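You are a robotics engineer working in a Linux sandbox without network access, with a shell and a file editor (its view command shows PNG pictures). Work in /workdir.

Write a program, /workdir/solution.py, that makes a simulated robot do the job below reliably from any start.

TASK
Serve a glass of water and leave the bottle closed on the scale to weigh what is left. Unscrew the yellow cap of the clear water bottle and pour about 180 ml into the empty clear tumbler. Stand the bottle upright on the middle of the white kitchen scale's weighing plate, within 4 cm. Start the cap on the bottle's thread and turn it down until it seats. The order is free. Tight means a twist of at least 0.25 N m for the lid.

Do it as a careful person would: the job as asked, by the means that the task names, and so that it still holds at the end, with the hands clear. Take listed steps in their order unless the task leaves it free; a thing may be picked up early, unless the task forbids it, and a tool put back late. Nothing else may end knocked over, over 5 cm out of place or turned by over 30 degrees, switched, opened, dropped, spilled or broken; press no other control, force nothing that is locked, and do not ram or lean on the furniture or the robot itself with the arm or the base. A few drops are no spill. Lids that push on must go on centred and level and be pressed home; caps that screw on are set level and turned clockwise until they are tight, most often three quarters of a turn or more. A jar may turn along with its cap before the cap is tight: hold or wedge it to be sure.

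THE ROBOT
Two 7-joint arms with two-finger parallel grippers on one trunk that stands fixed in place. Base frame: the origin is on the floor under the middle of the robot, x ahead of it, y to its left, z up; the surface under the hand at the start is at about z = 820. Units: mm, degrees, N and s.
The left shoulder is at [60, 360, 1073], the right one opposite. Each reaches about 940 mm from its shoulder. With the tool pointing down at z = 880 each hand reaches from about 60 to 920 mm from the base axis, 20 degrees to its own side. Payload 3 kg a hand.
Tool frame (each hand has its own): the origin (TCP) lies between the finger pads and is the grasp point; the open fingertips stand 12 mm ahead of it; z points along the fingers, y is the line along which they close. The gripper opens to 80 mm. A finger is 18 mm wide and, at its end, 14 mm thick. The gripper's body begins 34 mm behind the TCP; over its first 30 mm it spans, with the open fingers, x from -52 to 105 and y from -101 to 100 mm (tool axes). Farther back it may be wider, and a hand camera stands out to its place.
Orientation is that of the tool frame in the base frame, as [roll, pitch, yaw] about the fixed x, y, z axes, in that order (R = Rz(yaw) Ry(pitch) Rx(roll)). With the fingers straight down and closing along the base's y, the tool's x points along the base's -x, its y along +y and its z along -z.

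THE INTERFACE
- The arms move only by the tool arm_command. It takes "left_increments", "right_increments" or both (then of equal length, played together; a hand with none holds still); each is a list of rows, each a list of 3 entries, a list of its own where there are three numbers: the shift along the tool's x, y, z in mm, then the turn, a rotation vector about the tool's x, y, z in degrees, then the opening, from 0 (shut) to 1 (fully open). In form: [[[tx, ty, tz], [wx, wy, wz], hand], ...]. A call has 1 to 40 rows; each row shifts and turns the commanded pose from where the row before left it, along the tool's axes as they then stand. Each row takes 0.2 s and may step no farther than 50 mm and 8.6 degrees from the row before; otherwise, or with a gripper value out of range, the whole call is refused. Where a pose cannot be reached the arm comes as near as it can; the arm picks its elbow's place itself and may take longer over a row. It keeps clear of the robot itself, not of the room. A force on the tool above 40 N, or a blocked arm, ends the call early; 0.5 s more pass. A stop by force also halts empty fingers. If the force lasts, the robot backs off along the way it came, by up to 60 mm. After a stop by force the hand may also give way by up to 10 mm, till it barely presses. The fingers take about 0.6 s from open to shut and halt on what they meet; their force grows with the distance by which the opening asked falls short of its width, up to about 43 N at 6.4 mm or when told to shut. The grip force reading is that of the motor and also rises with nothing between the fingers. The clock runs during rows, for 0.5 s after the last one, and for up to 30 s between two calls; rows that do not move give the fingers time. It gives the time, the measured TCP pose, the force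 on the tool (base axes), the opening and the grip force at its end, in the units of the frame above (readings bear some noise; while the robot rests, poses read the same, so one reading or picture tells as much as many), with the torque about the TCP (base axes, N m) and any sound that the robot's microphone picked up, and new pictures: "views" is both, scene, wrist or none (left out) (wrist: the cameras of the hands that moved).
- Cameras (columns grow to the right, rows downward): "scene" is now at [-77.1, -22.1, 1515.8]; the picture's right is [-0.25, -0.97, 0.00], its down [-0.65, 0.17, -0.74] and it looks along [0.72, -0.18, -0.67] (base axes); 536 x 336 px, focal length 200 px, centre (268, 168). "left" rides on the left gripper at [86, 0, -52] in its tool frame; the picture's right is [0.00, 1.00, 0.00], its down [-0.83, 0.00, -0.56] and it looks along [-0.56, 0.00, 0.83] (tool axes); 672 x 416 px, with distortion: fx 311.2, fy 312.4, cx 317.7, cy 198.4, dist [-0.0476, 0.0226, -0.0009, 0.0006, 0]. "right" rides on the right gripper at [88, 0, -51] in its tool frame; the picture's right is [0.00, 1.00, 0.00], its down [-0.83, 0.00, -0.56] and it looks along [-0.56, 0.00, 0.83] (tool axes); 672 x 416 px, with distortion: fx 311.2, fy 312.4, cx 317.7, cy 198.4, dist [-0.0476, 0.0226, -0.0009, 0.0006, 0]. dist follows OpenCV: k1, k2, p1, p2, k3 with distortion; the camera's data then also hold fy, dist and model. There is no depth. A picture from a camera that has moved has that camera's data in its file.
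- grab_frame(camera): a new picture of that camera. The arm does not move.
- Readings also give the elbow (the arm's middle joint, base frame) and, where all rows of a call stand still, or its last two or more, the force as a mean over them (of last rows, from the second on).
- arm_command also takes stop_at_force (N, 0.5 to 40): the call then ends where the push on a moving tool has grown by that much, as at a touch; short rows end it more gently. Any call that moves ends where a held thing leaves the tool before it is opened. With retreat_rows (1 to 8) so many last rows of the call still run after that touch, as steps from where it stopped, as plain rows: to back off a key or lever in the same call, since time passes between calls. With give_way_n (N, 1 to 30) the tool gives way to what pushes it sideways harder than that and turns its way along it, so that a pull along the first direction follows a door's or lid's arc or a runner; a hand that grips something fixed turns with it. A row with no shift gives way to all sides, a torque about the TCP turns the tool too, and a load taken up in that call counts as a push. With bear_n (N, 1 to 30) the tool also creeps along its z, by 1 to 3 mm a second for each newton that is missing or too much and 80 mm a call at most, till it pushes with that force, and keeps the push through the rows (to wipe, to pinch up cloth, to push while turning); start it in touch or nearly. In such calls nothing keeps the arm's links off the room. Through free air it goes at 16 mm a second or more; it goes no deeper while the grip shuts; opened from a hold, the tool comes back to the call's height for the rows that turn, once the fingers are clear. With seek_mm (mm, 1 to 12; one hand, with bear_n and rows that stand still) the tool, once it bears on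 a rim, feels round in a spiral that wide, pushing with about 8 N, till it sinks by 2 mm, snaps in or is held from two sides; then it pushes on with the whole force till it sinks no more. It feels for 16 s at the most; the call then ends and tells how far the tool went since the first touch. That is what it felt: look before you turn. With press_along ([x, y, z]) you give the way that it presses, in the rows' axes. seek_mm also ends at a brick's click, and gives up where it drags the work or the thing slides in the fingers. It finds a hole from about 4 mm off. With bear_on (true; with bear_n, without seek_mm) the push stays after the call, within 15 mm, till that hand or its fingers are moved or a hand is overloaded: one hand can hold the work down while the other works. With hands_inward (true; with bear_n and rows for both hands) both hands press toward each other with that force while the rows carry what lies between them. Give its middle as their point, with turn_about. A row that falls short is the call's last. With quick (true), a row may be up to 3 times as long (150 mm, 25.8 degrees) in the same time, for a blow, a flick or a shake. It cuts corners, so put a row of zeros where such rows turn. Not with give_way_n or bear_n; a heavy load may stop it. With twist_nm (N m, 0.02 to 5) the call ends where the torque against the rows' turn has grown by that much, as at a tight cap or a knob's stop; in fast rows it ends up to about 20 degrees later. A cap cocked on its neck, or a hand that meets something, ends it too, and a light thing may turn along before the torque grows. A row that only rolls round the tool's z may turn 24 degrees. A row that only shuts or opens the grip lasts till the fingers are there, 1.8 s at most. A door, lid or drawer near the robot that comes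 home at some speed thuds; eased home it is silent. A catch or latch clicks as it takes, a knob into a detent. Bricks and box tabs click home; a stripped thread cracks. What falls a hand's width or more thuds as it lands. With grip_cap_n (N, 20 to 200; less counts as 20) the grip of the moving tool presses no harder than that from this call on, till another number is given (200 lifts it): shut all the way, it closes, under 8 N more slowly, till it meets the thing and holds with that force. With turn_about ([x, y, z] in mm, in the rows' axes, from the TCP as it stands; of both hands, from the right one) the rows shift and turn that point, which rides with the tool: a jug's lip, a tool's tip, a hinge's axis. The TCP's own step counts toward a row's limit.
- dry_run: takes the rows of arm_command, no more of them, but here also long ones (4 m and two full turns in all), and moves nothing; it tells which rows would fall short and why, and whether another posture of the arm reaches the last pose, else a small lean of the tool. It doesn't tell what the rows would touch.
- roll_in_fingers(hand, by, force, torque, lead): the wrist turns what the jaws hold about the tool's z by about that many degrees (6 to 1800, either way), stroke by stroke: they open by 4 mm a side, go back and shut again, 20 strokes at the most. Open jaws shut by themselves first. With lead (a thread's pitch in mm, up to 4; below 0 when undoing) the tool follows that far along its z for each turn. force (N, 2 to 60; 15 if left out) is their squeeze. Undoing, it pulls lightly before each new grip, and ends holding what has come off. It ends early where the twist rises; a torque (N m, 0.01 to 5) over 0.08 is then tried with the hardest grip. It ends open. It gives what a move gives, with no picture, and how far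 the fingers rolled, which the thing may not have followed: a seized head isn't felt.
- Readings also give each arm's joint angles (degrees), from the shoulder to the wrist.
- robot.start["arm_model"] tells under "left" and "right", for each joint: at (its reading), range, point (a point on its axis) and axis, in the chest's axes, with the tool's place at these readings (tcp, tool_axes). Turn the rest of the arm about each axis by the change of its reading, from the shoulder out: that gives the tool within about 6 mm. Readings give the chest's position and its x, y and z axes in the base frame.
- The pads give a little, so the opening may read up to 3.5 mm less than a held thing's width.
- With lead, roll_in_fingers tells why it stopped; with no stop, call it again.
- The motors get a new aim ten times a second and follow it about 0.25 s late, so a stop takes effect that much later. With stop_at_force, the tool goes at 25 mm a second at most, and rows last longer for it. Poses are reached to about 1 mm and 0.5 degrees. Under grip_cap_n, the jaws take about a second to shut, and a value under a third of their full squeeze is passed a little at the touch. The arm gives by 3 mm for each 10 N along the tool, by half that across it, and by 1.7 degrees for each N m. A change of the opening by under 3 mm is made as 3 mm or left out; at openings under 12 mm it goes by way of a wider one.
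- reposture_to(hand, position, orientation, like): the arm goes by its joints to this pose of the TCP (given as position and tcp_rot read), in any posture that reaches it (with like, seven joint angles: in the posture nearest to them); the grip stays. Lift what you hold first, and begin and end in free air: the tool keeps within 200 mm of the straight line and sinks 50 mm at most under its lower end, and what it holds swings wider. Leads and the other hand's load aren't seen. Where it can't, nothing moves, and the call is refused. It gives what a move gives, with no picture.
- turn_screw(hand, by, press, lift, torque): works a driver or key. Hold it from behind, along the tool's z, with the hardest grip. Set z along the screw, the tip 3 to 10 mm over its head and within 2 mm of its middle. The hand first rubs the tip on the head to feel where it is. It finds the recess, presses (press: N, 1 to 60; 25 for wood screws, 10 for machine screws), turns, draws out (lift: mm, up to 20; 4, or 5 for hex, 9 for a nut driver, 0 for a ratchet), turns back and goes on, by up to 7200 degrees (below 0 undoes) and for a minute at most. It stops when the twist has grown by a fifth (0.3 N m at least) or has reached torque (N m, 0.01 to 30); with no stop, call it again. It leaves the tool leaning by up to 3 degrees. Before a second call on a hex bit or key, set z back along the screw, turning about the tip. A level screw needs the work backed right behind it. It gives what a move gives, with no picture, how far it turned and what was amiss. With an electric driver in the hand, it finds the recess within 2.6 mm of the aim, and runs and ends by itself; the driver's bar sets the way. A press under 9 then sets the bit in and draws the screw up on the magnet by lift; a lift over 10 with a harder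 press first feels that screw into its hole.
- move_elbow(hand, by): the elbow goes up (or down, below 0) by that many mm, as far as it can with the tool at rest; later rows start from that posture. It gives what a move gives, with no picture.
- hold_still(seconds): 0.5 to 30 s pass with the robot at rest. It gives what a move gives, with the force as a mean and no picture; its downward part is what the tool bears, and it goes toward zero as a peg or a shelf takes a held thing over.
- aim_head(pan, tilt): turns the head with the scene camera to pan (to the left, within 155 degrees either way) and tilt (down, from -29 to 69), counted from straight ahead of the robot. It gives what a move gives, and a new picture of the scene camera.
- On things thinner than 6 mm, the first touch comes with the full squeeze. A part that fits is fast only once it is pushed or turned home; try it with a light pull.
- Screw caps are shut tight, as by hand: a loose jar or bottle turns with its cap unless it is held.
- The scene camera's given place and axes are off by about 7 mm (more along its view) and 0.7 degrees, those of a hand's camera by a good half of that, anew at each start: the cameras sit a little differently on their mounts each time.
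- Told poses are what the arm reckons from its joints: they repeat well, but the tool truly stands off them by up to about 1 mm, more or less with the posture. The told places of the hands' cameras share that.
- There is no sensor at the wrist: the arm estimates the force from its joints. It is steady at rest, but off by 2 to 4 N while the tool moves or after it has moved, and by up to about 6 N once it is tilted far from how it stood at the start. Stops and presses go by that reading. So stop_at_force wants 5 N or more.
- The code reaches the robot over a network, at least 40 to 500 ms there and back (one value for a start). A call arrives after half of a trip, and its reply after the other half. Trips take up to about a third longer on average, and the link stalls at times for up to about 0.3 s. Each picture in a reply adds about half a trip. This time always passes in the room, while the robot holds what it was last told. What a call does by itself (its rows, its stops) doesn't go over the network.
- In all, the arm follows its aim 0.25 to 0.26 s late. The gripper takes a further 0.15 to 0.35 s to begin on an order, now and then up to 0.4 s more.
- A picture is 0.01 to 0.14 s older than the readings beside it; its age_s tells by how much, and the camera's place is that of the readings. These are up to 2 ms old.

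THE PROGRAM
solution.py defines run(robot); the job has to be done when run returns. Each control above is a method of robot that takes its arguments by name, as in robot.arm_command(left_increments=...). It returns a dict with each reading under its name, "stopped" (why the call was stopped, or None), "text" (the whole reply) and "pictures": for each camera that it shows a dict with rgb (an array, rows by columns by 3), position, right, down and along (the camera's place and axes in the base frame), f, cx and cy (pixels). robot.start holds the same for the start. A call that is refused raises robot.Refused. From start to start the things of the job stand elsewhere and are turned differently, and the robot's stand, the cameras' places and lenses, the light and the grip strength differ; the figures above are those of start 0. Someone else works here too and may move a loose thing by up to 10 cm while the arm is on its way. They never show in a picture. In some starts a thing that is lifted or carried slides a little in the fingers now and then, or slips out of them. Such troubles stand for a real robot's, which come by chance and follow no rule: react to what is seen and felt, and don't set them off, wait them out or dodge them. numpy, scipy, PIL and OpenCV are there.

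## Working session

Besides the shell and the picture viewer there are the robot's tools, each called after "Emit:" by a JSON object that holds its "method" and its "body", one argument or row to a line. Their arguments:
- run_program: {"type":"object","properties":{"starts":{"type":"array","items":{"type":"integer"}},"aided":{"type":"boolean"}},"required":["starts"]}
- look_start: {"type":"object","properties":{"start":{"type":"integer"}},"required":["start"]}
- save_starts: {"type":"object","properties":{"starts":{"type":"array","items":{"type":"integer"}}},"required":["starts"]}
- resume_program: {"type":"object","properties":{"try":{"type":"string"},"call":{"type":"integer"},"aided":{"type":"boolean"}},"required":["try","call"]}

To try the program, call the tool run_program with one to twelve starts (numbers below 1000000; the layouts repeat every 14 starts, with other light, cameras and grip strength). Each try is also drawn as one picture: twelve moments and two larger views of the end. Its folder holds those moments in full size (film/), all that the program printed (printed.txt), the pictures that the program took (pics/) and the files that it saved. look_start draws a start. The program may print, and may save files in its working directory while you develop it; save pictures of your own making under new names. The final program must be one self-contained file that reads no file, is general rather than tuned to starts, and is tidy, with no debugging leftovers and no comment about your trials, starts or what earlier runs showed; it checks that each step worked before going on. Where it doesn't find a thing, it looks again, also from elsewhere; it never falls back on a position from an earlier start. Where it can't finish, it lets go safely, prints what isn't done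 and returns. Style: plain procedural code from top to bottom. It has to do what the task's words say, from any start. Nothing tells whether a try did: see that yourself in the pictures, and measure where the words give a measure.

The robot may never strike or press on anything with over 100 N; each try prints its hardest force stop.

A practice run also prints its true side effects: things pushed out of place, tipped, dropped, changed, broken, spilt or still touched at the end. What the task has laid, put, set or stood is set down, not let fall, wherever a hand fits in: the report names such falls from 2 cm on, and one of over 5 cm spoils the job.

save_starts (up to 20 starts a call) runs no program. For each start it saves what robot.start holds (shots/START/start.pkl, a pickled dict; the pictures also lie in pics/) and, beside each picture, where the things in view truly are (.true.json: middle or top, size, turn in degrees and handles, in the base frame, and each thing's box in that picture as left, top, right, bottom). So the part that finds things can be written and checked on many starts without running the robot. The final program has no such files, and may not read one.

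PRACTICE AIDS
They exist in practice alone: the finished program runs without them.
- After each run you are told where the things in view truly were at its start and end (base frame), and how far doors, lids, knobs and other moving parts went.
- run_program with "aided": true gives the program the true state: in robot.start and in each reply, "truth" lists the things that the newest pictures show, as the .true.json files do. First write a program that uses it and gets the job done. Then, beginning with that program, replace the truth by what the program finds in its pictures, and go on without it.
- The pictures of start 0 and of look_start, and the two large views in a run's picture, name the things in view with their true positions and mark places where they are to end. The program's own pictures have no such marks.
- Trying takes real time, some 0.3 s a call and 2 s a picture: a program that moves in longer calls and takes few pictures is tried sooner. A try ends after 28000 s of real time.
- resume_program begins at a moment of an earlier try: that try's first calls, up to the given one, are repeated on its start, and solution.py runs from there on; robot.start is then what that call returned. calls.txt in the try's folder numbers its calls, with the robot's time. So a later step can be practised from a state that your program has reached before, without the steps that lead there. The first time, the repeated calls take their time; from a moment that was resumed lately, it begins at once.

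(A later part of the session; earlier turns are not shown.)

Emit:
{"method": "resume_program", "body": {
  "try": "runs/004_start0",
  "call": 88,
  "aided": true
}}

```text
start 0: the program ran to its end; ended at 262 s after 30 calls; force stops 0; side effects: water is still touched; picture: runs/007_start0/film.png
truly, at the start (base frame, mm): water bottle middle [799.0, 206.0, 926.0], turned -73.0 degrees; tumbler middle [826.0, 82.0, 866.0], turned 58.0 degrees; kitchen scale pan top [747.0, -180.0, 838.0], turned -90.0 degrees; kitchen scale tare button middle [643.0, -235.0, 839.0], slid to -0.0 (shut 0.0, open 2.0); lid middle [799.0, 206.0, 1030.0], turned -73.0 degrees; kitchen scale middle [729.0, -180.0, 829.0], turned -90.0 degrees; sponge middle [679.0, 320.0, 836.0]
truly, at the end (base frame, mm): water bottle middle [750.0, -180.0, 945.0], turned -120.0 degrees; lid middle [750.0, -179.0, 1048.0], turned -24.0 degrees; kitchen scale middle [729.0, -180.0, 829.0], turned -90.0 degrees; top chest drawer middle [718.0, 100.0, 696.0], slid to 0.0 (shut 0.0, open 343.0)
truly, parts that move: kitchen scale tare button slides from 0 (shut) to 2 (open) mm: -0 at the start, -0 to -0 on the way, -0 at the end; spray bottle trigger turns from 0 (shut) to 20 (open) degrees: -0 at the start, -0 to -0 on the way, -0 at the end; top chest drawer slides from 0 (shut) to 343 (open) mm: 0 at the start, 0 to 0 on the way, 0 at the end
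 'tilt': 1, 'foot_top_z': [1042.0, 1055.0]}
## still t 255.6 wall 10:43 stopped None
    left [742.7, -178.4, 933.1] [170.8, -88.2, -6.5] F [-1.8, -1.8, -2.1] M [0.4, 0.38, 0.0] w 59.0 43.6 q [33.4, 56.5, 11.9, 72.0, -145.4, 46.1, -35.3]
    right [748.1, -179.7, 1052.1] [179.7, 0.3, 105.9] F [1.1, -0.8, 0.2] M [0.09, -0.34, -0.04] w 30.4 42.1 q [21.1, 30.8, -8.4, 78.0, 4.2, 71.1, 86.5]
   picture took 1.3
    TRUE water bottle {'centre': [749.0, -180.0, 945.0], 'yaw': -117.0, 'tilt': 1, 'foot_top_z': [838.0, 1052.0]}
    TRUE lid {'centre': [748.0, -179.0, 1048.0], 'yaw': -16.0, 'tilt': 1, 'foot_top_z': [1042.0, 1055.0]}
## turn 4 t 257.3 wall 10:46 stopped None
    left [742.9, -178.5, 933.3] [168.7, -88.1, -5.3] F [-0.8, -1.4, -0.6] M [0.3, 0.56, -0.46] w 58.5 42.2 q [33.2, 56.4, 11.8, 72.1, -146.4, 45.3, -34.6]
    right [747.6, -179.3, 1052.1] [179.6, 0.4, 102.9] F [1.2, -1.3, 1.0] M [0.04, -0.16, 0.49] w 30.4 42.3 q [21.5, 30.7, -8.9, 78.2, 4.4, 71.0, 89.6]
## turn 4 t 258.5 wall 10:49 stopped None
    left [743.0, -178.5, 933.3] [168.5, -88.0, -5.2] F [-0.2, -0.9, -0.9] M [0.3, 0.59, -0.59] w 58.5 41.8 q [33.2, 56.4, 11.8, 72.0, -146.4, 45.2, -34.6]
    right [747.8, -179.3, 1052.1] [179.6, 0.4, 99.0] F [-0.4, -3.0, -0.7] M [0.13, -0.24, 0.58] w 30.4 41.9 q [21.9, 30.9, -9.4, 78.0, 4.7, 71.2, 93.2]
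## turn 4 t 259.7 wall 10:51 stopped None
    left [742.7, -178.7, 933.2] [166.7, -88.1, -4.1] F [-1.4, -0.7, -0.8] M [0.28, 0.52, -0.9] w 58.2 40.0 q [33.1, 56.3, 11.8, 72.1, -147.4, 44.8, -33.8]
    right [747.9, -179.6, 1052.1] [179.7, 0.4, 95.8] F [1.3, -2.4, -0.4] M [-0.03, -0.17, 0.9] w 30.4 42.2 q [22.2, 31.0, -9.9, 77.9, 4.9, 71.3, 96.3]
   picture took 1.2
    TRUE water bottle {'centre': [749.0, -180.0, 945.0], 'yaw': -122.0, 'tilt': 1, 'foot_top_z': [838.0, 1052.0]}
    TRUE lid {'centre': [748.0, -179.0, 1048.0], 'yaw': -26.0, 'tilt': 1, 'foot_top_z': [1042.0, 1055.0]}
## grip t 261.5 wall 10:55 stopped None
    left [743.5, -178.4, 933.2] [171.2, -88.1, -7.0] F [1.1, -1.1, -0.4] M [0.49, 0.61, -0.2] w 58.2 40.6 q [33.3, 56.6, 11.9, 71.8, -145.3, 45.8, -35.5]
    right [748.0, -179.3, 1051.9] [179.9, 0.3, 94.3] F [-1.7, -2.6, -0.4] M [0.24, -0.12, 0.0] w 44.5 0.0 q [22.3, 31.2, -10.1, 77.6, 5.1, 71.7, 97.8]
   picture took 1.1
    TRUE water bottle {'centre': [750.0, -180.0, 945.0], 'yaw': -120.0, 'tilt': 0, 'foot_top_z': [838.0, 1051.0]}
    TRUE lid {'centre': [750.0, -179.0, 1048.0], 'yaw': -24.0, 'tilt': 0, 'foot_top_z': [1041.0, 1055.0]}
```

```bash
cd /workdir; cat > dev/pp.sh <<'E'
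grep -v -e 'picture took' -e TEXT $1/printed.txt | sed -e 's/ stopped None//' -e 's/ q \[.*, \([-0-9.]*\)\]$/ q7 \1/' -e 's/wall [0-9:]*//' | cut -c1-170 | awk '/^##/{printf "\n%s",$0;next}{sub(/^ +/," | ");printf "%s",$0}'
E
sh dev/pp.sh runs/006_start0 | tail -n +6
```

```text
grep: runs/006_start0/printed.txt: No such file or directory
```

```bash
cd /workdir; sh dev/pp.sh runs/007_start0 | tail -n +6 | head -24 | sed -e "s/'foot_top_z'//g" -e "s/'centre'://g"
```

```text
## go t 228.9  | right [747.2, -181.9, 1095.1] [180.0, -0.2, -159.9] F [-1.1, 0.2, -0.9] M [0.04, 0.02, -0.01] w 30.4 42.2 q7 -3.6ring [ 748.1 -178.9] 0.4793225124565972 | TRUE water bottle { [748.0, -180.0, 945.0], 'yaw': -109.0, 'tilt': 0, : [838.0, 1051.0]} | TRUE lid { [746.0, -182.0, 1092.0], 'yaw': 78.0, 'tilt': 0, : [1085.0, 1098.0]}
## back t 232.9  | right [747.0, -181.5, 1095.1] [-179.9, 0.1, 19.8] F [-0.5, 0.7, -0.1] M [-0.1, -0.01, 0.07] w 30.4 42.1 q7 -176.3ring [ 747.2 -179.4] 0.4310054329664833 | TRUE water bottle { [748.0, -179.0, 945.0], 'yaw': -109.0, 'tilt': 0, : [838.0, 1051.0]} | TRUE lid { [747.0, -181.0, 1091.0], 'yaw': -103.0, 'tilt': 0, : [1085.0, 1098.0]}
## go t 234.3  | right [747.4, -178.6, 1066.5] [179.9, -0.1, 20.3] F [-1.8, 0.2, 0.7] M [-0.03, -0.22, -0.04] w 30.4 42.7 q7 -176.0
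## go t 236.9  stopped stopped in row 9 (right hand): the force on the tool changed by as much as was asked; the commanded pose now lies on the row's line, as far along a | right [747.9, -179.3, 1054.8] [179.8, -0.1, 20.3] F [0.7, -0.3, 3.5] M [-0.06, 0.15, 0.06] w 30.4 42.7 q7 -175.9 | TRUE water bottle { [749.0, -179.0, 945.0], 'yaw': -109.0, 'tilt': 0, : [838.0, 1051.0]} | TRUE lid { [748.0, -179.0, 1051.0], 'yaw': -102.0, 'tilt': 0, : [1045.0, 1058.0]}
## press t 238.3  | right [747.9, -179.3, 1054.8] [179.8, -0.1, 20.3] F [0.7, -0.3, 4.5] M [-0.06, 0.15, 0.06] w 30.4 42.2 q7 -175.9
## turn 29 t 239.8  | right [747.9, -179.3, 1054.4] [179.9, -0.2, -9.2] F [-1.7, 1.2, 2.8] M [0.02, -0.18, 0.01] w 30.4 42.5 q7 -147.8
## turn 29 t 241.5  | right [748.1, -179.2, 1054.0] [-180.0, -0.2, -37.9] F [0.9, 0.6, 5.5] M [-0.17, 0.17, 0.01] w 30.4 42.4 q7 -120.5
## turn 29 t 243.0  | right [748.1, -179.0, 1053.7] [-179.9, -0.2, -67.1] F [-0.8, -0.4, 3.9] M [0.01, -0.26, 0.07] w 30.4 42.7 q7 -92.5
## turn 29 t 244.7  | right [747.6, -179.0, 1053.6] [-179.7, -0.2, -96.2] F [1.3, -0.9, 0.2] M [0.04, -0.13, -0.06] w 30.4 42.0 q7 -64.6
## turn 29 t 246.2  | right [747.9, -179.3, 1053.4] [-179.9, -0.1, -125.2] F [2.4, -0.3, 2.3] M [-0.02, 0.07, 0.05] w 30.4 42.2 q7 -37.0
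## turn 29 t 247.8  | right [747.8, -179.2, 1053.1] [-179.8, 0.0, -154.0] F [0.8, 0.8, 3.6] M [-0.1, -0.07, 0.1] w 30.4 42.8 q7 -9.4
## turn 29 t 249.4  | right [747.9, -179.5, 1052.8] [-179.9, 0.1, 177.2] F [0.3, 0.6, 3.0] M [-0.11, -0.09, 0.09] w 30.4 42.4 q7 18.2
## turn 29 t 251.0  | right [747.7, -179.5, 1052.4] [180.0, 0.2, 148.2] F [0.1, 1.0, 2.1] M [-0.03, -0.19, 0.16] w 30.4 42.8 q7 46.0
## turn 29 t 252.5  | right [747.6, -179.7, 1052.1] [179.9, 0.2, 119.7] F [1.3, -0.2, 3.7] M [-0.07, -0.07, 0.32] w 30.4 42.3 q7 73.3
## turn 29 t 253.9  stopped stopped in row 4 (right hand): the torque grew by the amount asked; the commanded pose is now the measured one | right [747.9, -180.0, 1052.4] [179.8, 0.3, 105.9] F [-0.1, -0.3, 2.2] M [0.18, -0.23, 0.01] w 30.4 42.5 q7 86.5 | TRUE water bottle { [749.0, -179.0, 945.0], 'yaw': -117.0, 'tilt': 1, : [838.0, 1052.0]} | TRUE lid { [748.0, -179.0, 1049.0], 'yaw': -16.0, 'tilt': 1, : [1042.0, 1055.0]}
## still t 255.6  | left [742.7, -178.4, 933.1] [170.8, -88.2, -6.5] F [-1.8, -1.8, -2.1] M [0.4, 0.38, 0.0] w 59.0 43.6 q7 -35.3 | right [748.1, -179.7, 1052.1] [179.7, 0.3, 105.9] F [1.1, -0.8, 0.2] M [0.09, -0.34, -0.04] w 30.4 42.1 q7 86.5 | TRUE water bottle { [749.0, -180.0, 945.0], 'yaw': -117.0, 'tilt': 1, : [838.0, 1052.0]} | TRUE lid { [748.0, -179.0, 1048.0], 'yaw': -16.0, 'tilt': 1, : [1042.0, 1055.0]}
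## turn 4 t 257.3  | left [742.9, -178.5, 933.3] [168.7, -88.1, -5.3] F [-0.8, -1.4, -0.6] M [0.3, 0.56, -0.46] w 58.5 42.2 q7 -34.6 | right [747.6, -179.3, 1052.1] [179.6, 0.4, 102.9] F [1.2, -1.3, 1.0] M [0.04, -0.16, 0.49] w 30.4 42.3 q7 89.6
## turn 4 t 258.5  | left [743.0, -178.5, 933.3] [168.5, -88.0, -5.2] F [-0.2, -0.9, -0.9] M [0.3, 0.59, -0.59] w 58.5 41.8 q7 -34.6 | right [747.8, -179.3, 1052.1] [179.6, 0.4, 99.0] F [-0.4, -3.0, -0.7] M [0.13, -0.24, 0.58] w 30.4 41.9 q7 93.2
## turn 4 t 259.7  | left [742.7, -178.7, 933.2] [166.7, -88.1, -4.1] F [-1.4, -0.7, -0.8] M [0.28, 0.52, -0.9] w 58.2 40.0 q7 -33.8 | right [747.9, -179.6, 1052.1] [179.7, 0.4, 95.8] F [1.3, -2.4, -0.4] M [-0.03, -0.17, 0.9] w 30.4 42.2 q7 96.3 | TRUE water bottle { [749.0, -180.0, 945.0], 'yaw': -122.0, 'tilt': 1, : [838.0, 1052.0]} | TRUE lid { [748.0, -179.0, 1048.0], 'yaw': -26.0, 'tilt': 1, : [1042.0, 1055.0]}
## grip t 261.5  | left [743.5, -178.4, 933.2] [171.2, -88.1, -7.0] F [1.1, -1.1, -0.4] M [0.49, 0.61, -0.2] w 58.2 40.6 q7 -35.5 | right [748.0, -179.3, 1051.9] [179.9, 0.3, 94.3] F [-1.7, -2.6, -0.4] M [0.24, -0.12, 0.0] w 44.5 0.0 q7 97.8 | TRUE water bottle { [750.0, -180.0, 945.0], 'yaw': -120.0, 'tilt': 0, : [838.0, 1051.0]} | TRUE lid { [750.0, -179.0, 1048.0], 'yaw': -24.0, 'tilt': 0, : [1041.0, 1055.0]}
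```

```bash
cd /workdir; ls; ls dev runs; cat dev/kin.py dev/lib0.py dev/vis0.py
```

```text
dev
m0.png
m1.png
m2.png
m3.png
mont.py
pics
runs
shots
solution.py
start0
summ.py
z.png
dev:
D.pkl
cam.py
e1.py
e2.py
e3.py
e4.py
e5.py
kin.py
lib0.py
pp.sh
show.py
t1.py
t2.py
t3.py
t4.py
t5.py
t6.py
vis0.py

runs:
002_start0
003_start0
004_start0
005_start0
007_start0
import numpy as np
from scipy.spatial.transform import Rotation as Rot

def rot(axis, deg):
    return Rot.from_rotvec(np.radians(deg)*np.asarray(axis,float)).as_matrix()

def arm_of(start, hand):
    m = start['arm_model'][hand]
    A = np.array(start['chest axes'],float).T
    o = np.array(start['chest position'],float)
    ax = np.array(m['axis'])@A.T
    ax /= np.linalg.norm(ax,axis=1)[:,None]
    return dict(at=np.array(m['at']), range=np.array(m['range']), point=np.array(m['point'])@A.T+o, axis=ax,
                tcp=A@np.array(m['tcp'])+o, tool=Rot.from_matrix(A@np.array(m['tool_axes']).T).as_matrix())

def fk(arm, q):
    q=np.atleast_2d(q); n=len(q)
    R=np.tile(np.eye(3),(n,1,1)); t=np.zeros((n,3)); P=[];A=[]
    for j in range(7):
        a=arm['axis'][j]; p=arm['point'][j]
        P.append(R@p+t); A.append(R@a)
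        K=np.cross(np.eye(3),a); th=np.radians(q[:,j]-arm['at'][j])[:,None,None]
        Rj=np.eye(3)+np.sin(th)*K+(1-np.cos(th))*(K@K)
        R=R@Rj; t=P[-1]-R@p
    return R@arm['tcp']+t, R@arm['tool'], np.stack(P,1), np.stack(A,1)

def ik(arm, pos, R, q, iters=60, margin=0):
    q=np.array(np.atleast_2d(q),float)
    lo=arm['range'][:,0]+margin; hi=arm['range'][:,1]-margin
    for _ in range(iters):
        p,T,P,A=fk(arm,q)
        e=np.concatenate([(pos-p)/300, Rot.from_matrix(R@T.transpose(0,2,1)).as_rotvec()],1)
        J=np.concatenate([np.cross(A,p[:,None]-P)/300,A],2)
        d=(J@np.linalg.solve(J.transpose(0,2,1)@J+1e-3*np.eye(6),e[...,None]))[...,0]
        d/=np.maximum(1,np.abs(d).max(1,keepdims=True)/0.4)
        q=np.clip(q+np.degrees(d),lo,hi)
    return q, np.linalg.norm(e,axis=1)*300

def side(az, pitch=0, up=1):
    z=np.array([np.cos(np.radians(az))*np.cos(np.radians(pitch)),np.sin(np.radians(az))*np.cos(np.radians(pitch)),-np.sin(np.radians(pitch))])
    y=np.cross(z,[0,0,up]); y/=np.linalg.norm(y)
    return np.column_stack([np.cross(y,z),y,z])
import pickle,time
np.set_printoptions(precision=1,suppress=True,linewidth=200)
S={}
def note(r,tag=''):
    if 'left_position' in r: S['r']=r
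    if 'truth' in r:
        t=r['truth']; t=t.get('things',t) if isinstance(t,dict) else t
        for o in t: S.setdefault('T',{})[o['name']]=o
    if tag:
        print('##',tag,'t',r['t'],'wall',time.strftime('%M:%S'),'stopped',r['stopped'])
        for h in S.get('show',['left','right']):
            print('   ',h,r[h+'_position'],r[h+'_tcp_rot'],'F',r[h+'_contact_force'],'M',r[h+'_ft_torque'],'w',r[h+'_gripper_width'],r[h+'_gripper_force'],'q',r[h+'_joint angles'])
        ex=[l for l in r['text'].split('\n') if not l.startswith(('left_','right_','t:','chest','head','left joints','right joints'))]
        if ex: print('    TEXT',ex)
    return r
def pose(h):
    r=S['r']; return np.array(r[h+'_position']),Rot.from_euler('xyz',r[h+'_tcp_rot'],degrees=True).as_matrix()
def rows_to(p,R,path,grip,step=30,turn=6):
    rows=[]
    for p1,R1 in path:
        p1=np.array(p1,float)
        w=Rot.from_matrix(R.T@R1).as_rotvec(degrees=True)
        n=max(1,int(np.ceil(max(np.linalg.norm(p1-p)/step,np.linalg.norm(w)/turn))))
        d=(p1-p)/n
        for i in range(n):
            rows.append([(R.T@d).tolist(),(w/n).tolist(),grip]); R=R@Rot.from_rotvec(w/n,degrees=True).as_matrix()
        p=p1
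    return rows
def go(robot,h,path,grip,step=30,turn=6,tag='go',**kw):
    rows=rows_to(*pose(h),path,grip,step,turn)
    while rows:
        r=note(robot.arm_command(**{h+'_increments':rows[:40]},**kw),tag); rows=rows[40:]
        if r['stopped']: break
    return r
def grip(robot,h,g,n=5,tag='grip',**kw):
    return note(robot.arm_command(**{h+'_increments':[[[0,0,0],[0,0,0],g]]*n},**kw),tag)
def down(az):
    return rot([0,0,1],az)@np.diag([-1.,1,-1])
def look(cam,target,az=None):
    """tool pose with the camera at cam looking at target"""
    a=np.array(target,float)-cam; a/=np.linalg.norm(a)
    h=np.array([a[0],a[1],0]) if az is None else np.array([np.cos(np.radians(az)),np.sin(np.radians(az)),0])
    r=np.cross([0,0,1],h); r-=a*(a@r); r/=np.linalg.norm(r)
    C=np.column_stack([r,np.cross(a,r),a])
    Ct=np.array([[0,1,0],[-.827,0,-.562],[-.562,0,.827]]).T
    R=Rot.from_matrix(C@Ct.T).as_matrix()
    return np.array(cam)-R@[87,0,-51.5],R
def eul(R): return Rot.from_matrix(R).as_euler('xyz',degrees=True).tolist()
def shot(robot,c,name):
    t=time.time(); r=robot.grab_frame(camera=c); print('   picture took %.1f'%(time.time()-t)); return note(r)

def tr(*names):
    for n in names:
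        o=S['T'].get(n); print('    TRUE',n,{k:v for k,v in (o or {}).items() if k not in('box','name','size')})
import cv2, numpy as np
from scipy.optimize import least_squares
from scipy.spatial.transform import Rotation as Rot
TABLE=820.
def project(cam, points):
    d = np.asarray(points, float) - cam["position"]
    z = np.maximum(d @ cam["along"], 1.0)
    x, y = d @ cam["right"] / z, d @ cam["down"] / z
    k1, k2, p1, p2, k3 = cam.get("dist", np.zeros(5))
    r2 = np.minimum(x * x + y * y, 4.0)
    s = 1 + r2 * (k1 + r2 * (k2 + r2 * k3))
    u = x * s + 2 * p1 * x * y + p2 * (r2 + 2 * x * x)
    v = y * s + p1 * (r2 + 2 * y * y) + 2 * p2 * x * y
    return np.stack([cam["cx"] + cam["f"] * u, cam["cy"] + cam.get("fy", cam["f"]) * v], -1)
def on_level(cam, pixels, z):
    K = np.array([[cam["f"], 0, cam["cx"]], [0, cam.get("fy", cam["f"]), cam["cy"]], [0, 0, 1]])
    n = cv2.undistortPoints(np.array(pixels, float).reshape(-1, 1, 2), K, np.array(cam.get("dist", np.zeros(5)),float))[:, 0]
    ray = cam["along"] + n[:, :1] * cam["right"] + n[:, 1:] * cam["down"]
    return cam["position"] + ray * (z - cam["position"][2]) / np.minimum(ray[:, 2:], -1e-3)
def balanced(rgb):
    img = rgb.astype(np.float32) + 1
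    grey = img.mean(2)
    return img / np.median(img[grey >= np.median(grey)], axis=0)
def blobs(mask, least):
    n, labels, stats, _ = cv2.connectedComponentsWithStats(mask.astype(np.uint8))
    return [np.argwhere(labels == k)[:, ::-1].astype(float) for k in range(1, n) if stats[k, 4] >= least]
def pads(img):
    out=[]
    for x0,x1 in ((60,300),(340,630)):
        part=cv2.GaussianBlur(img[230:,x0:x1],(0,0),0.8)
        g=part.max(2)
        lo=np.percentile(g,4); hi=np.median(g)
        m=(g<lo+0.45*(hi-lo))&(part[...,1]<1.35*part[...,0])
        m=cv2.morphologyEx(cv2.morphologyEx(m.astype(np.uint8),cv2.MORPH_CLOSE,np.ones((3,3))),cv2.MORPH_OPEN,cv2.getStructuringElement(cv2.MORPH_ELLIPSE,(13,13)))
        b=max(blobs(m,1),key=len)+[x0,230]
        out.append(b)
    return out
def yellow(img):
    r,g,b=cv2.GaussianBlur(img,(0,0),0.6).transpose(2,0,1)
    return (b<0.52*r)&(g>0.55*r)&(g<0.92*r)&(r>0.2)
def circle(r,z,n=48):
    a=np.linspace(0,2*np.pi,n,endpoint=False)
    return np.column_stack([r*np.cos(a),r*np.sin(a),0*a+z])
WAYS=circle(1,0,16)[:,:2]
def ridge(img):
    g=np.log(cv2.GaussianBlur(img.mean(2),(0,0),0.8))
    return cv2.morphologyEx(g,cv2.MORPH_BLACKHAT,cv2.getStructuringElement(cv2.MORPH_ELLIPSE,(9,9)))
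def sample(im,uv):
    uv=uv.astype(np.float32); sh=uv.shape[:-1]
    if uv.ndim==2: uv=uv[None]
    return cv2.remap(im,uv[...,0],uv[...,1],cv2.INTER_LINEAR).reshape(sh+im.shape[2:])
PADS=np.array([[0.4,-44.3,2.2],[0.4,45.1,2.2]])
def shifted(cam, error):
    axes = np.column_stack([cam["right"], cam["down"], cam["along"]])
    right, down, along = (axes @ Rot.from_rotvec(error[3:], degrees=True).as_matrix()).T
    return {**cam, "position": cam["position"] + axes @ error[:3], "right": right, "down": down, "along": along}
def calibrate(cam,p,R):
    seen=np.array([b.mean(0) for b in pads(balanced(cam['rgb']))])
    return least_squares(lambda x:np.r_[(project(shifted(cam,x),p+PADS@R.T)-seen).ravel()/.5,x/[2.5,2.5,5,.25,.25,.25]],np.zeros(6)).x
```

```bash
cd /workdir; for f in dev/e3.py dev/e4.py dev/e5.py; do echo "#### $f"; cat $f; done; cat dev/pp.sh dev/show.py dev/cam.py
```

```text
#### dev/e3.py
def run(robot):
    note(robot.start,'start')
    note(robot.grab_frame(camera='scene'))
    print(robot.start.get('truth'))
    T=S['T']; t=np.array([826,82,912.])
    p,R=pose('left'); base=np.array([748,-180,838.])
    off=p-base; R0=R; az0=-15
    def bottle(lip,az,tilt):
        B=rot([0,0,1],az)@rot([1,0,0],tilt)
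        o=lip-B@[0,-11,213]
        A=rot([0,0,1],-az0)
        return o+B@A@off, B@A@R0
    pr,Rr=pose('right')
    go(robot,'right',[(pr+[0,0,80],Rr),([650,-400,1180],down(75))],0,turn=8)
    go(robot,'left',[(p+[0,0,130],R)],0,step=15)
    az=15
    lip=t+rot([0,0,1],az)@[0,10,0]
    go(robot,'left',[bottle(lip+[-20,110,270],az,0)],0,step=20)
    go(robot,'right',[look([760,-150,1030],[826,82,890])],0)
    shot(robot,'right','')
    path=[bottle(lip+[-20*(1-k/60),110*(1-k/60),270-(270-85)*k/60],az,k) for k in range(5,61,5)]
    go(robot,'left',path,0)
    shot(robot,'right',''); tr('water bottle','tumbler')
    for k in range(62,87,2):
        h=max(45,85-(k-60)*2)
        rows=rows_to(*pose('left'),[bottle(lip+[0,0,h],az,k)],0,turn=0.5)
        note(robot.arm_command(left_increments=rows),'tilt %d'%k)
        shot(robot,'right',''); tr('water bottle','tumbler')
        note(robot.hold_still(seconds=3))
        shot(robot,'right','')
    go(robot,'left',[bottle(lip+[0,0,85],az,60)]+path[::-1],0)
    shot(robot,'right','')
#### dev/e4.py
def run(robot):
    note(robot.start,'start')
    pan=np.array([747,-180,838.])
    go(robot,'right',[([600,-420,1150],down(60))],0,step=45,turn=8)
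    R2=side(-15,2); g2=pan+[0,0,95]-R2[:,2]*4
    go(robot,'left',[(g2+[0,0,130],R2),(g2+[0,0,8],R2)],0,step=40)
    go(robot,'left',[(g2+[0,0,-5],R2)],0,step=3,stop_at_force=5)
    grip(robot,'left',1,1)
    go(robot,'right',[look([520,-360,1000],[660,-180,838])],0,step=45,turn=8)
    shot(robot,'right','f_right'); tr('water bottle','kitchen scale')
    grip(robot,'left',0,1)
    go(robot,'right',[([640,-330,1130],down(70)),([747.2,-181,1110],down(140)),([747.2,-181,1110],down(205))],0,step=45,turn=8)
    shot(robot,'right','f_right'); tr('water bottle','lid')
    S['show']=['right']
    go(robot,'right',[([747.2,-181,1068],down(205))],0)
    go(robot,'right',[([747.2,-181,1048],down(205))],0,step=2,stop_at_force=5)
    shot(robot,'right','f_right'); tr('water bottle','lid')
    for i in range(5):
        r=note(robot.arm_command(right_increments=[[[0,0,0],[0,0,8.5],0]]*7,bear_n=6,twist_nm=0.4),'turn')
        if r['stopped']: break
    shot(robot,'right','f_right'); tr('water bottle','lid')
    if not r['stopped']:
        grip(robot,'right',0.55,1)
        note(robot.arm_command(right_increments=[[[0,0,0],[0,0,-24],0.55]]*8),'back')
        grip(robot,'right',0,1)
        for i in range(5):
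            r=note(robot.arm_command(right_increments=[[[0,0,0.05],[0,0,5],0]]*7,twist_nm=0.4),'turn')
            if r['stopped']: break
    S['show']=['left','right']
    note(robot.hold_still(seconds=0.5),'still')
    shot(robot,'right','f_right'); tr('water bottle','lid')
    grip(robot,'right',0.55,1)
    shot(robot,'right','f_right'); tr('water bottle','lid')
#### dev/e5.py
XR=np.array([-7.3,6.09,10.16,-0.07,-0.23,-0.15])
def ringfit(robot,p0):
    c=shifted(shot(robot,'right','')['pictures']['right'],XR); m=yellow(balanced(c['rgb']))
    ring=np.vstack([circle(15.1,197),circle(15.1,200.5)])
    u=project(c,ring+p0); px=np.argwhere(m)[:,::-1]
    px=px[(px[:,1]<u[:,1].mean()+3)&(px[:,1]>u[:,1].min()-15)&(abs(px[:,0]-u[:,0].mean())<60)]
    a=np.radians(np.arange(-80,81,16)); W=np.column_stack([np.sin(a),-np.cos(a)])
    h=(px@W.T).max(0)+.3
    r=least_squares(lambda d:(project(c,ring+p0+[*d,0])@W.T).max(0)-h,np.zeros(2))
    print('ring',p0[:2]+r.x,r.fun.std()); tr('water bottle','lid')
    return p0[:2]+r.x
def turn(robot,deg,lead,g=0,per=7.5,**kw):
    n=int(round(abs(deg)/per)); s=deg/n
    return note(robot.arm_command(right_increments=[[[0,0,lead*s/360],[0,0,s],g]]*n,**kw),'turn %g'%deg)
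def run(robot):
    note(robot.start,'start')
    pan=np.array([747,-180,838.])
    go(robot,'right',[([600,-420,1150],down(60))],0,step=45,turn=8)
    R2=side(-15,2); g2=pan+[0,0,95]-R2[:,2]*4
    go(robot,'left',[(g2+[0,0,130],R2),(g2+[0,0,6],R2)],0,step=40)
    go(robot,'left',[(g2+[0,0,-5],R2)],0,step=3,stop_at_force=5)
    S['show']=['right']
    go(robot,'right',[([747.2,-181,1130],down(20)),([747.2,-181,1095],down(20))],0,step=45,turn=8)
    a=ringfit(robot,pan)
    note(robot.arm_command(right_increments=[[[0,0,0],[0,0,-22.5],0]]*8),'back')
    b=ringfit(robot,pan)
    c=(a+b)/2
    go(robot,'right',[([*c,1066],down(200))],0)
    go(robot,'right',[([*c,1050],down(200))],0,step=2,stop_at_force=6)
    shot(robot,'right',''); tr('water bottle','lid')
    note(robot.arm_command(right_increments=[[[0,0,0.5],[0,0,0],0]]),'press')
    for i in range(10):
        r=turn(robot,29,3,twist_nm=0.45)
        if r['stopped']: break
    shot(robot,'right',''); tr('water bottle','lid')
    if not r['stopped']:
        grip(robot,'right',0.55,1)
        note(robot.arm_command(right_increments=[[[0,0,0],[0,0,-24],0.55]]*8),'back')
        grip(robot,'right',0,1)
        for i in range(6):
            r=turn(robot,30,3,twist_nm=0.45)
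            if r['stopped']: break
    S['show']=['left','right']
    note(robot.hold_still(seconds=0.5),'still')
    shot(robot,'right',''); tr('water bottle','lid')
    for i in range(3):
        r=turn(robot,4,0,per=2)
    shot(robot,'right',''); tr('water bottle','lid')
    grip(robot,'right',0.55,1)
    shot(robot,'right',''); tr('water bottle','lid')
grep -v -e 'picture took' -e TEXT $1/printed.txt | sed -e 's/ stopped None//' -e 's/ q \[.*, \([-0-9.]*\)\]$/ q7 \1/' -e 's/wall [0-9:]*//' | cut -c1-170 | awk '/^##/{printf "\n%s",$0;next}{sub(/^ +/," | ");printf "%s",$0}'
import sys,cv2,numpy as np
# usage: show.py out cols scale files...   (wrist pictures are turned upright with suffix :r)
out,cols,sc=sys.argv[1],int(sys.argv[2]),float(sys.argv[3])
ims=[]
for f in sys.argv[4:]:
    r=f.endswith(':r'); f=f[:-2] if r else f
    im=cv2.imread(f)
    if r: im=im[::-1,::-1]
    im=cv2.resize(im,(int(672*sc),int(416*sc)),interpolation=cv2.INTER_CUBIC)
    im=np.clip(im*(210/np.percentile(im,97)),0,255).astype(np.uint8)
    cv2.putText(im,'/'.join(f.split('/')[-3::2]),(5,15),0,0.45,(0,255,255),1)
    ims.append(im)
while len(ims)%cols: ims.append(ims[0]*0)
cv2.imwrite(out,np.vstack([np.hstack(ims[i:i+cols]) for i in range(0,len(ims),cols)]))
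import json, cv2, numpy as np
def load(path):
    c=json.load(open(path.replace('.png','.json')))
    c={k:(np.array(v) if isinstance(v,list) else v) for k,v in c.items()}
    c['rgb']=cv2.imread(path)[...,::-1].copy()
    return c
def project(c,P):
    d=np.asarray(P,float)-c['position']
    z=d@c['along']; x=d@c['right']/z; y=d@c['down']/z
    k1,k2,p1,p2,k3=c.get('dist',np.zeros(5))
    r2=x*x+y*y; s=1+r2*(k1+r2*(k2+r2*k3))
    return np.stack([c['cx']+c['f']*(x*s+2*p1*x*y+p2*(r2+2*x*x)),c['cy']+c.get('fy',c['f'])*(y*s+p1*(r2+2*y*y)+2*p2*x*y)],-1)
```

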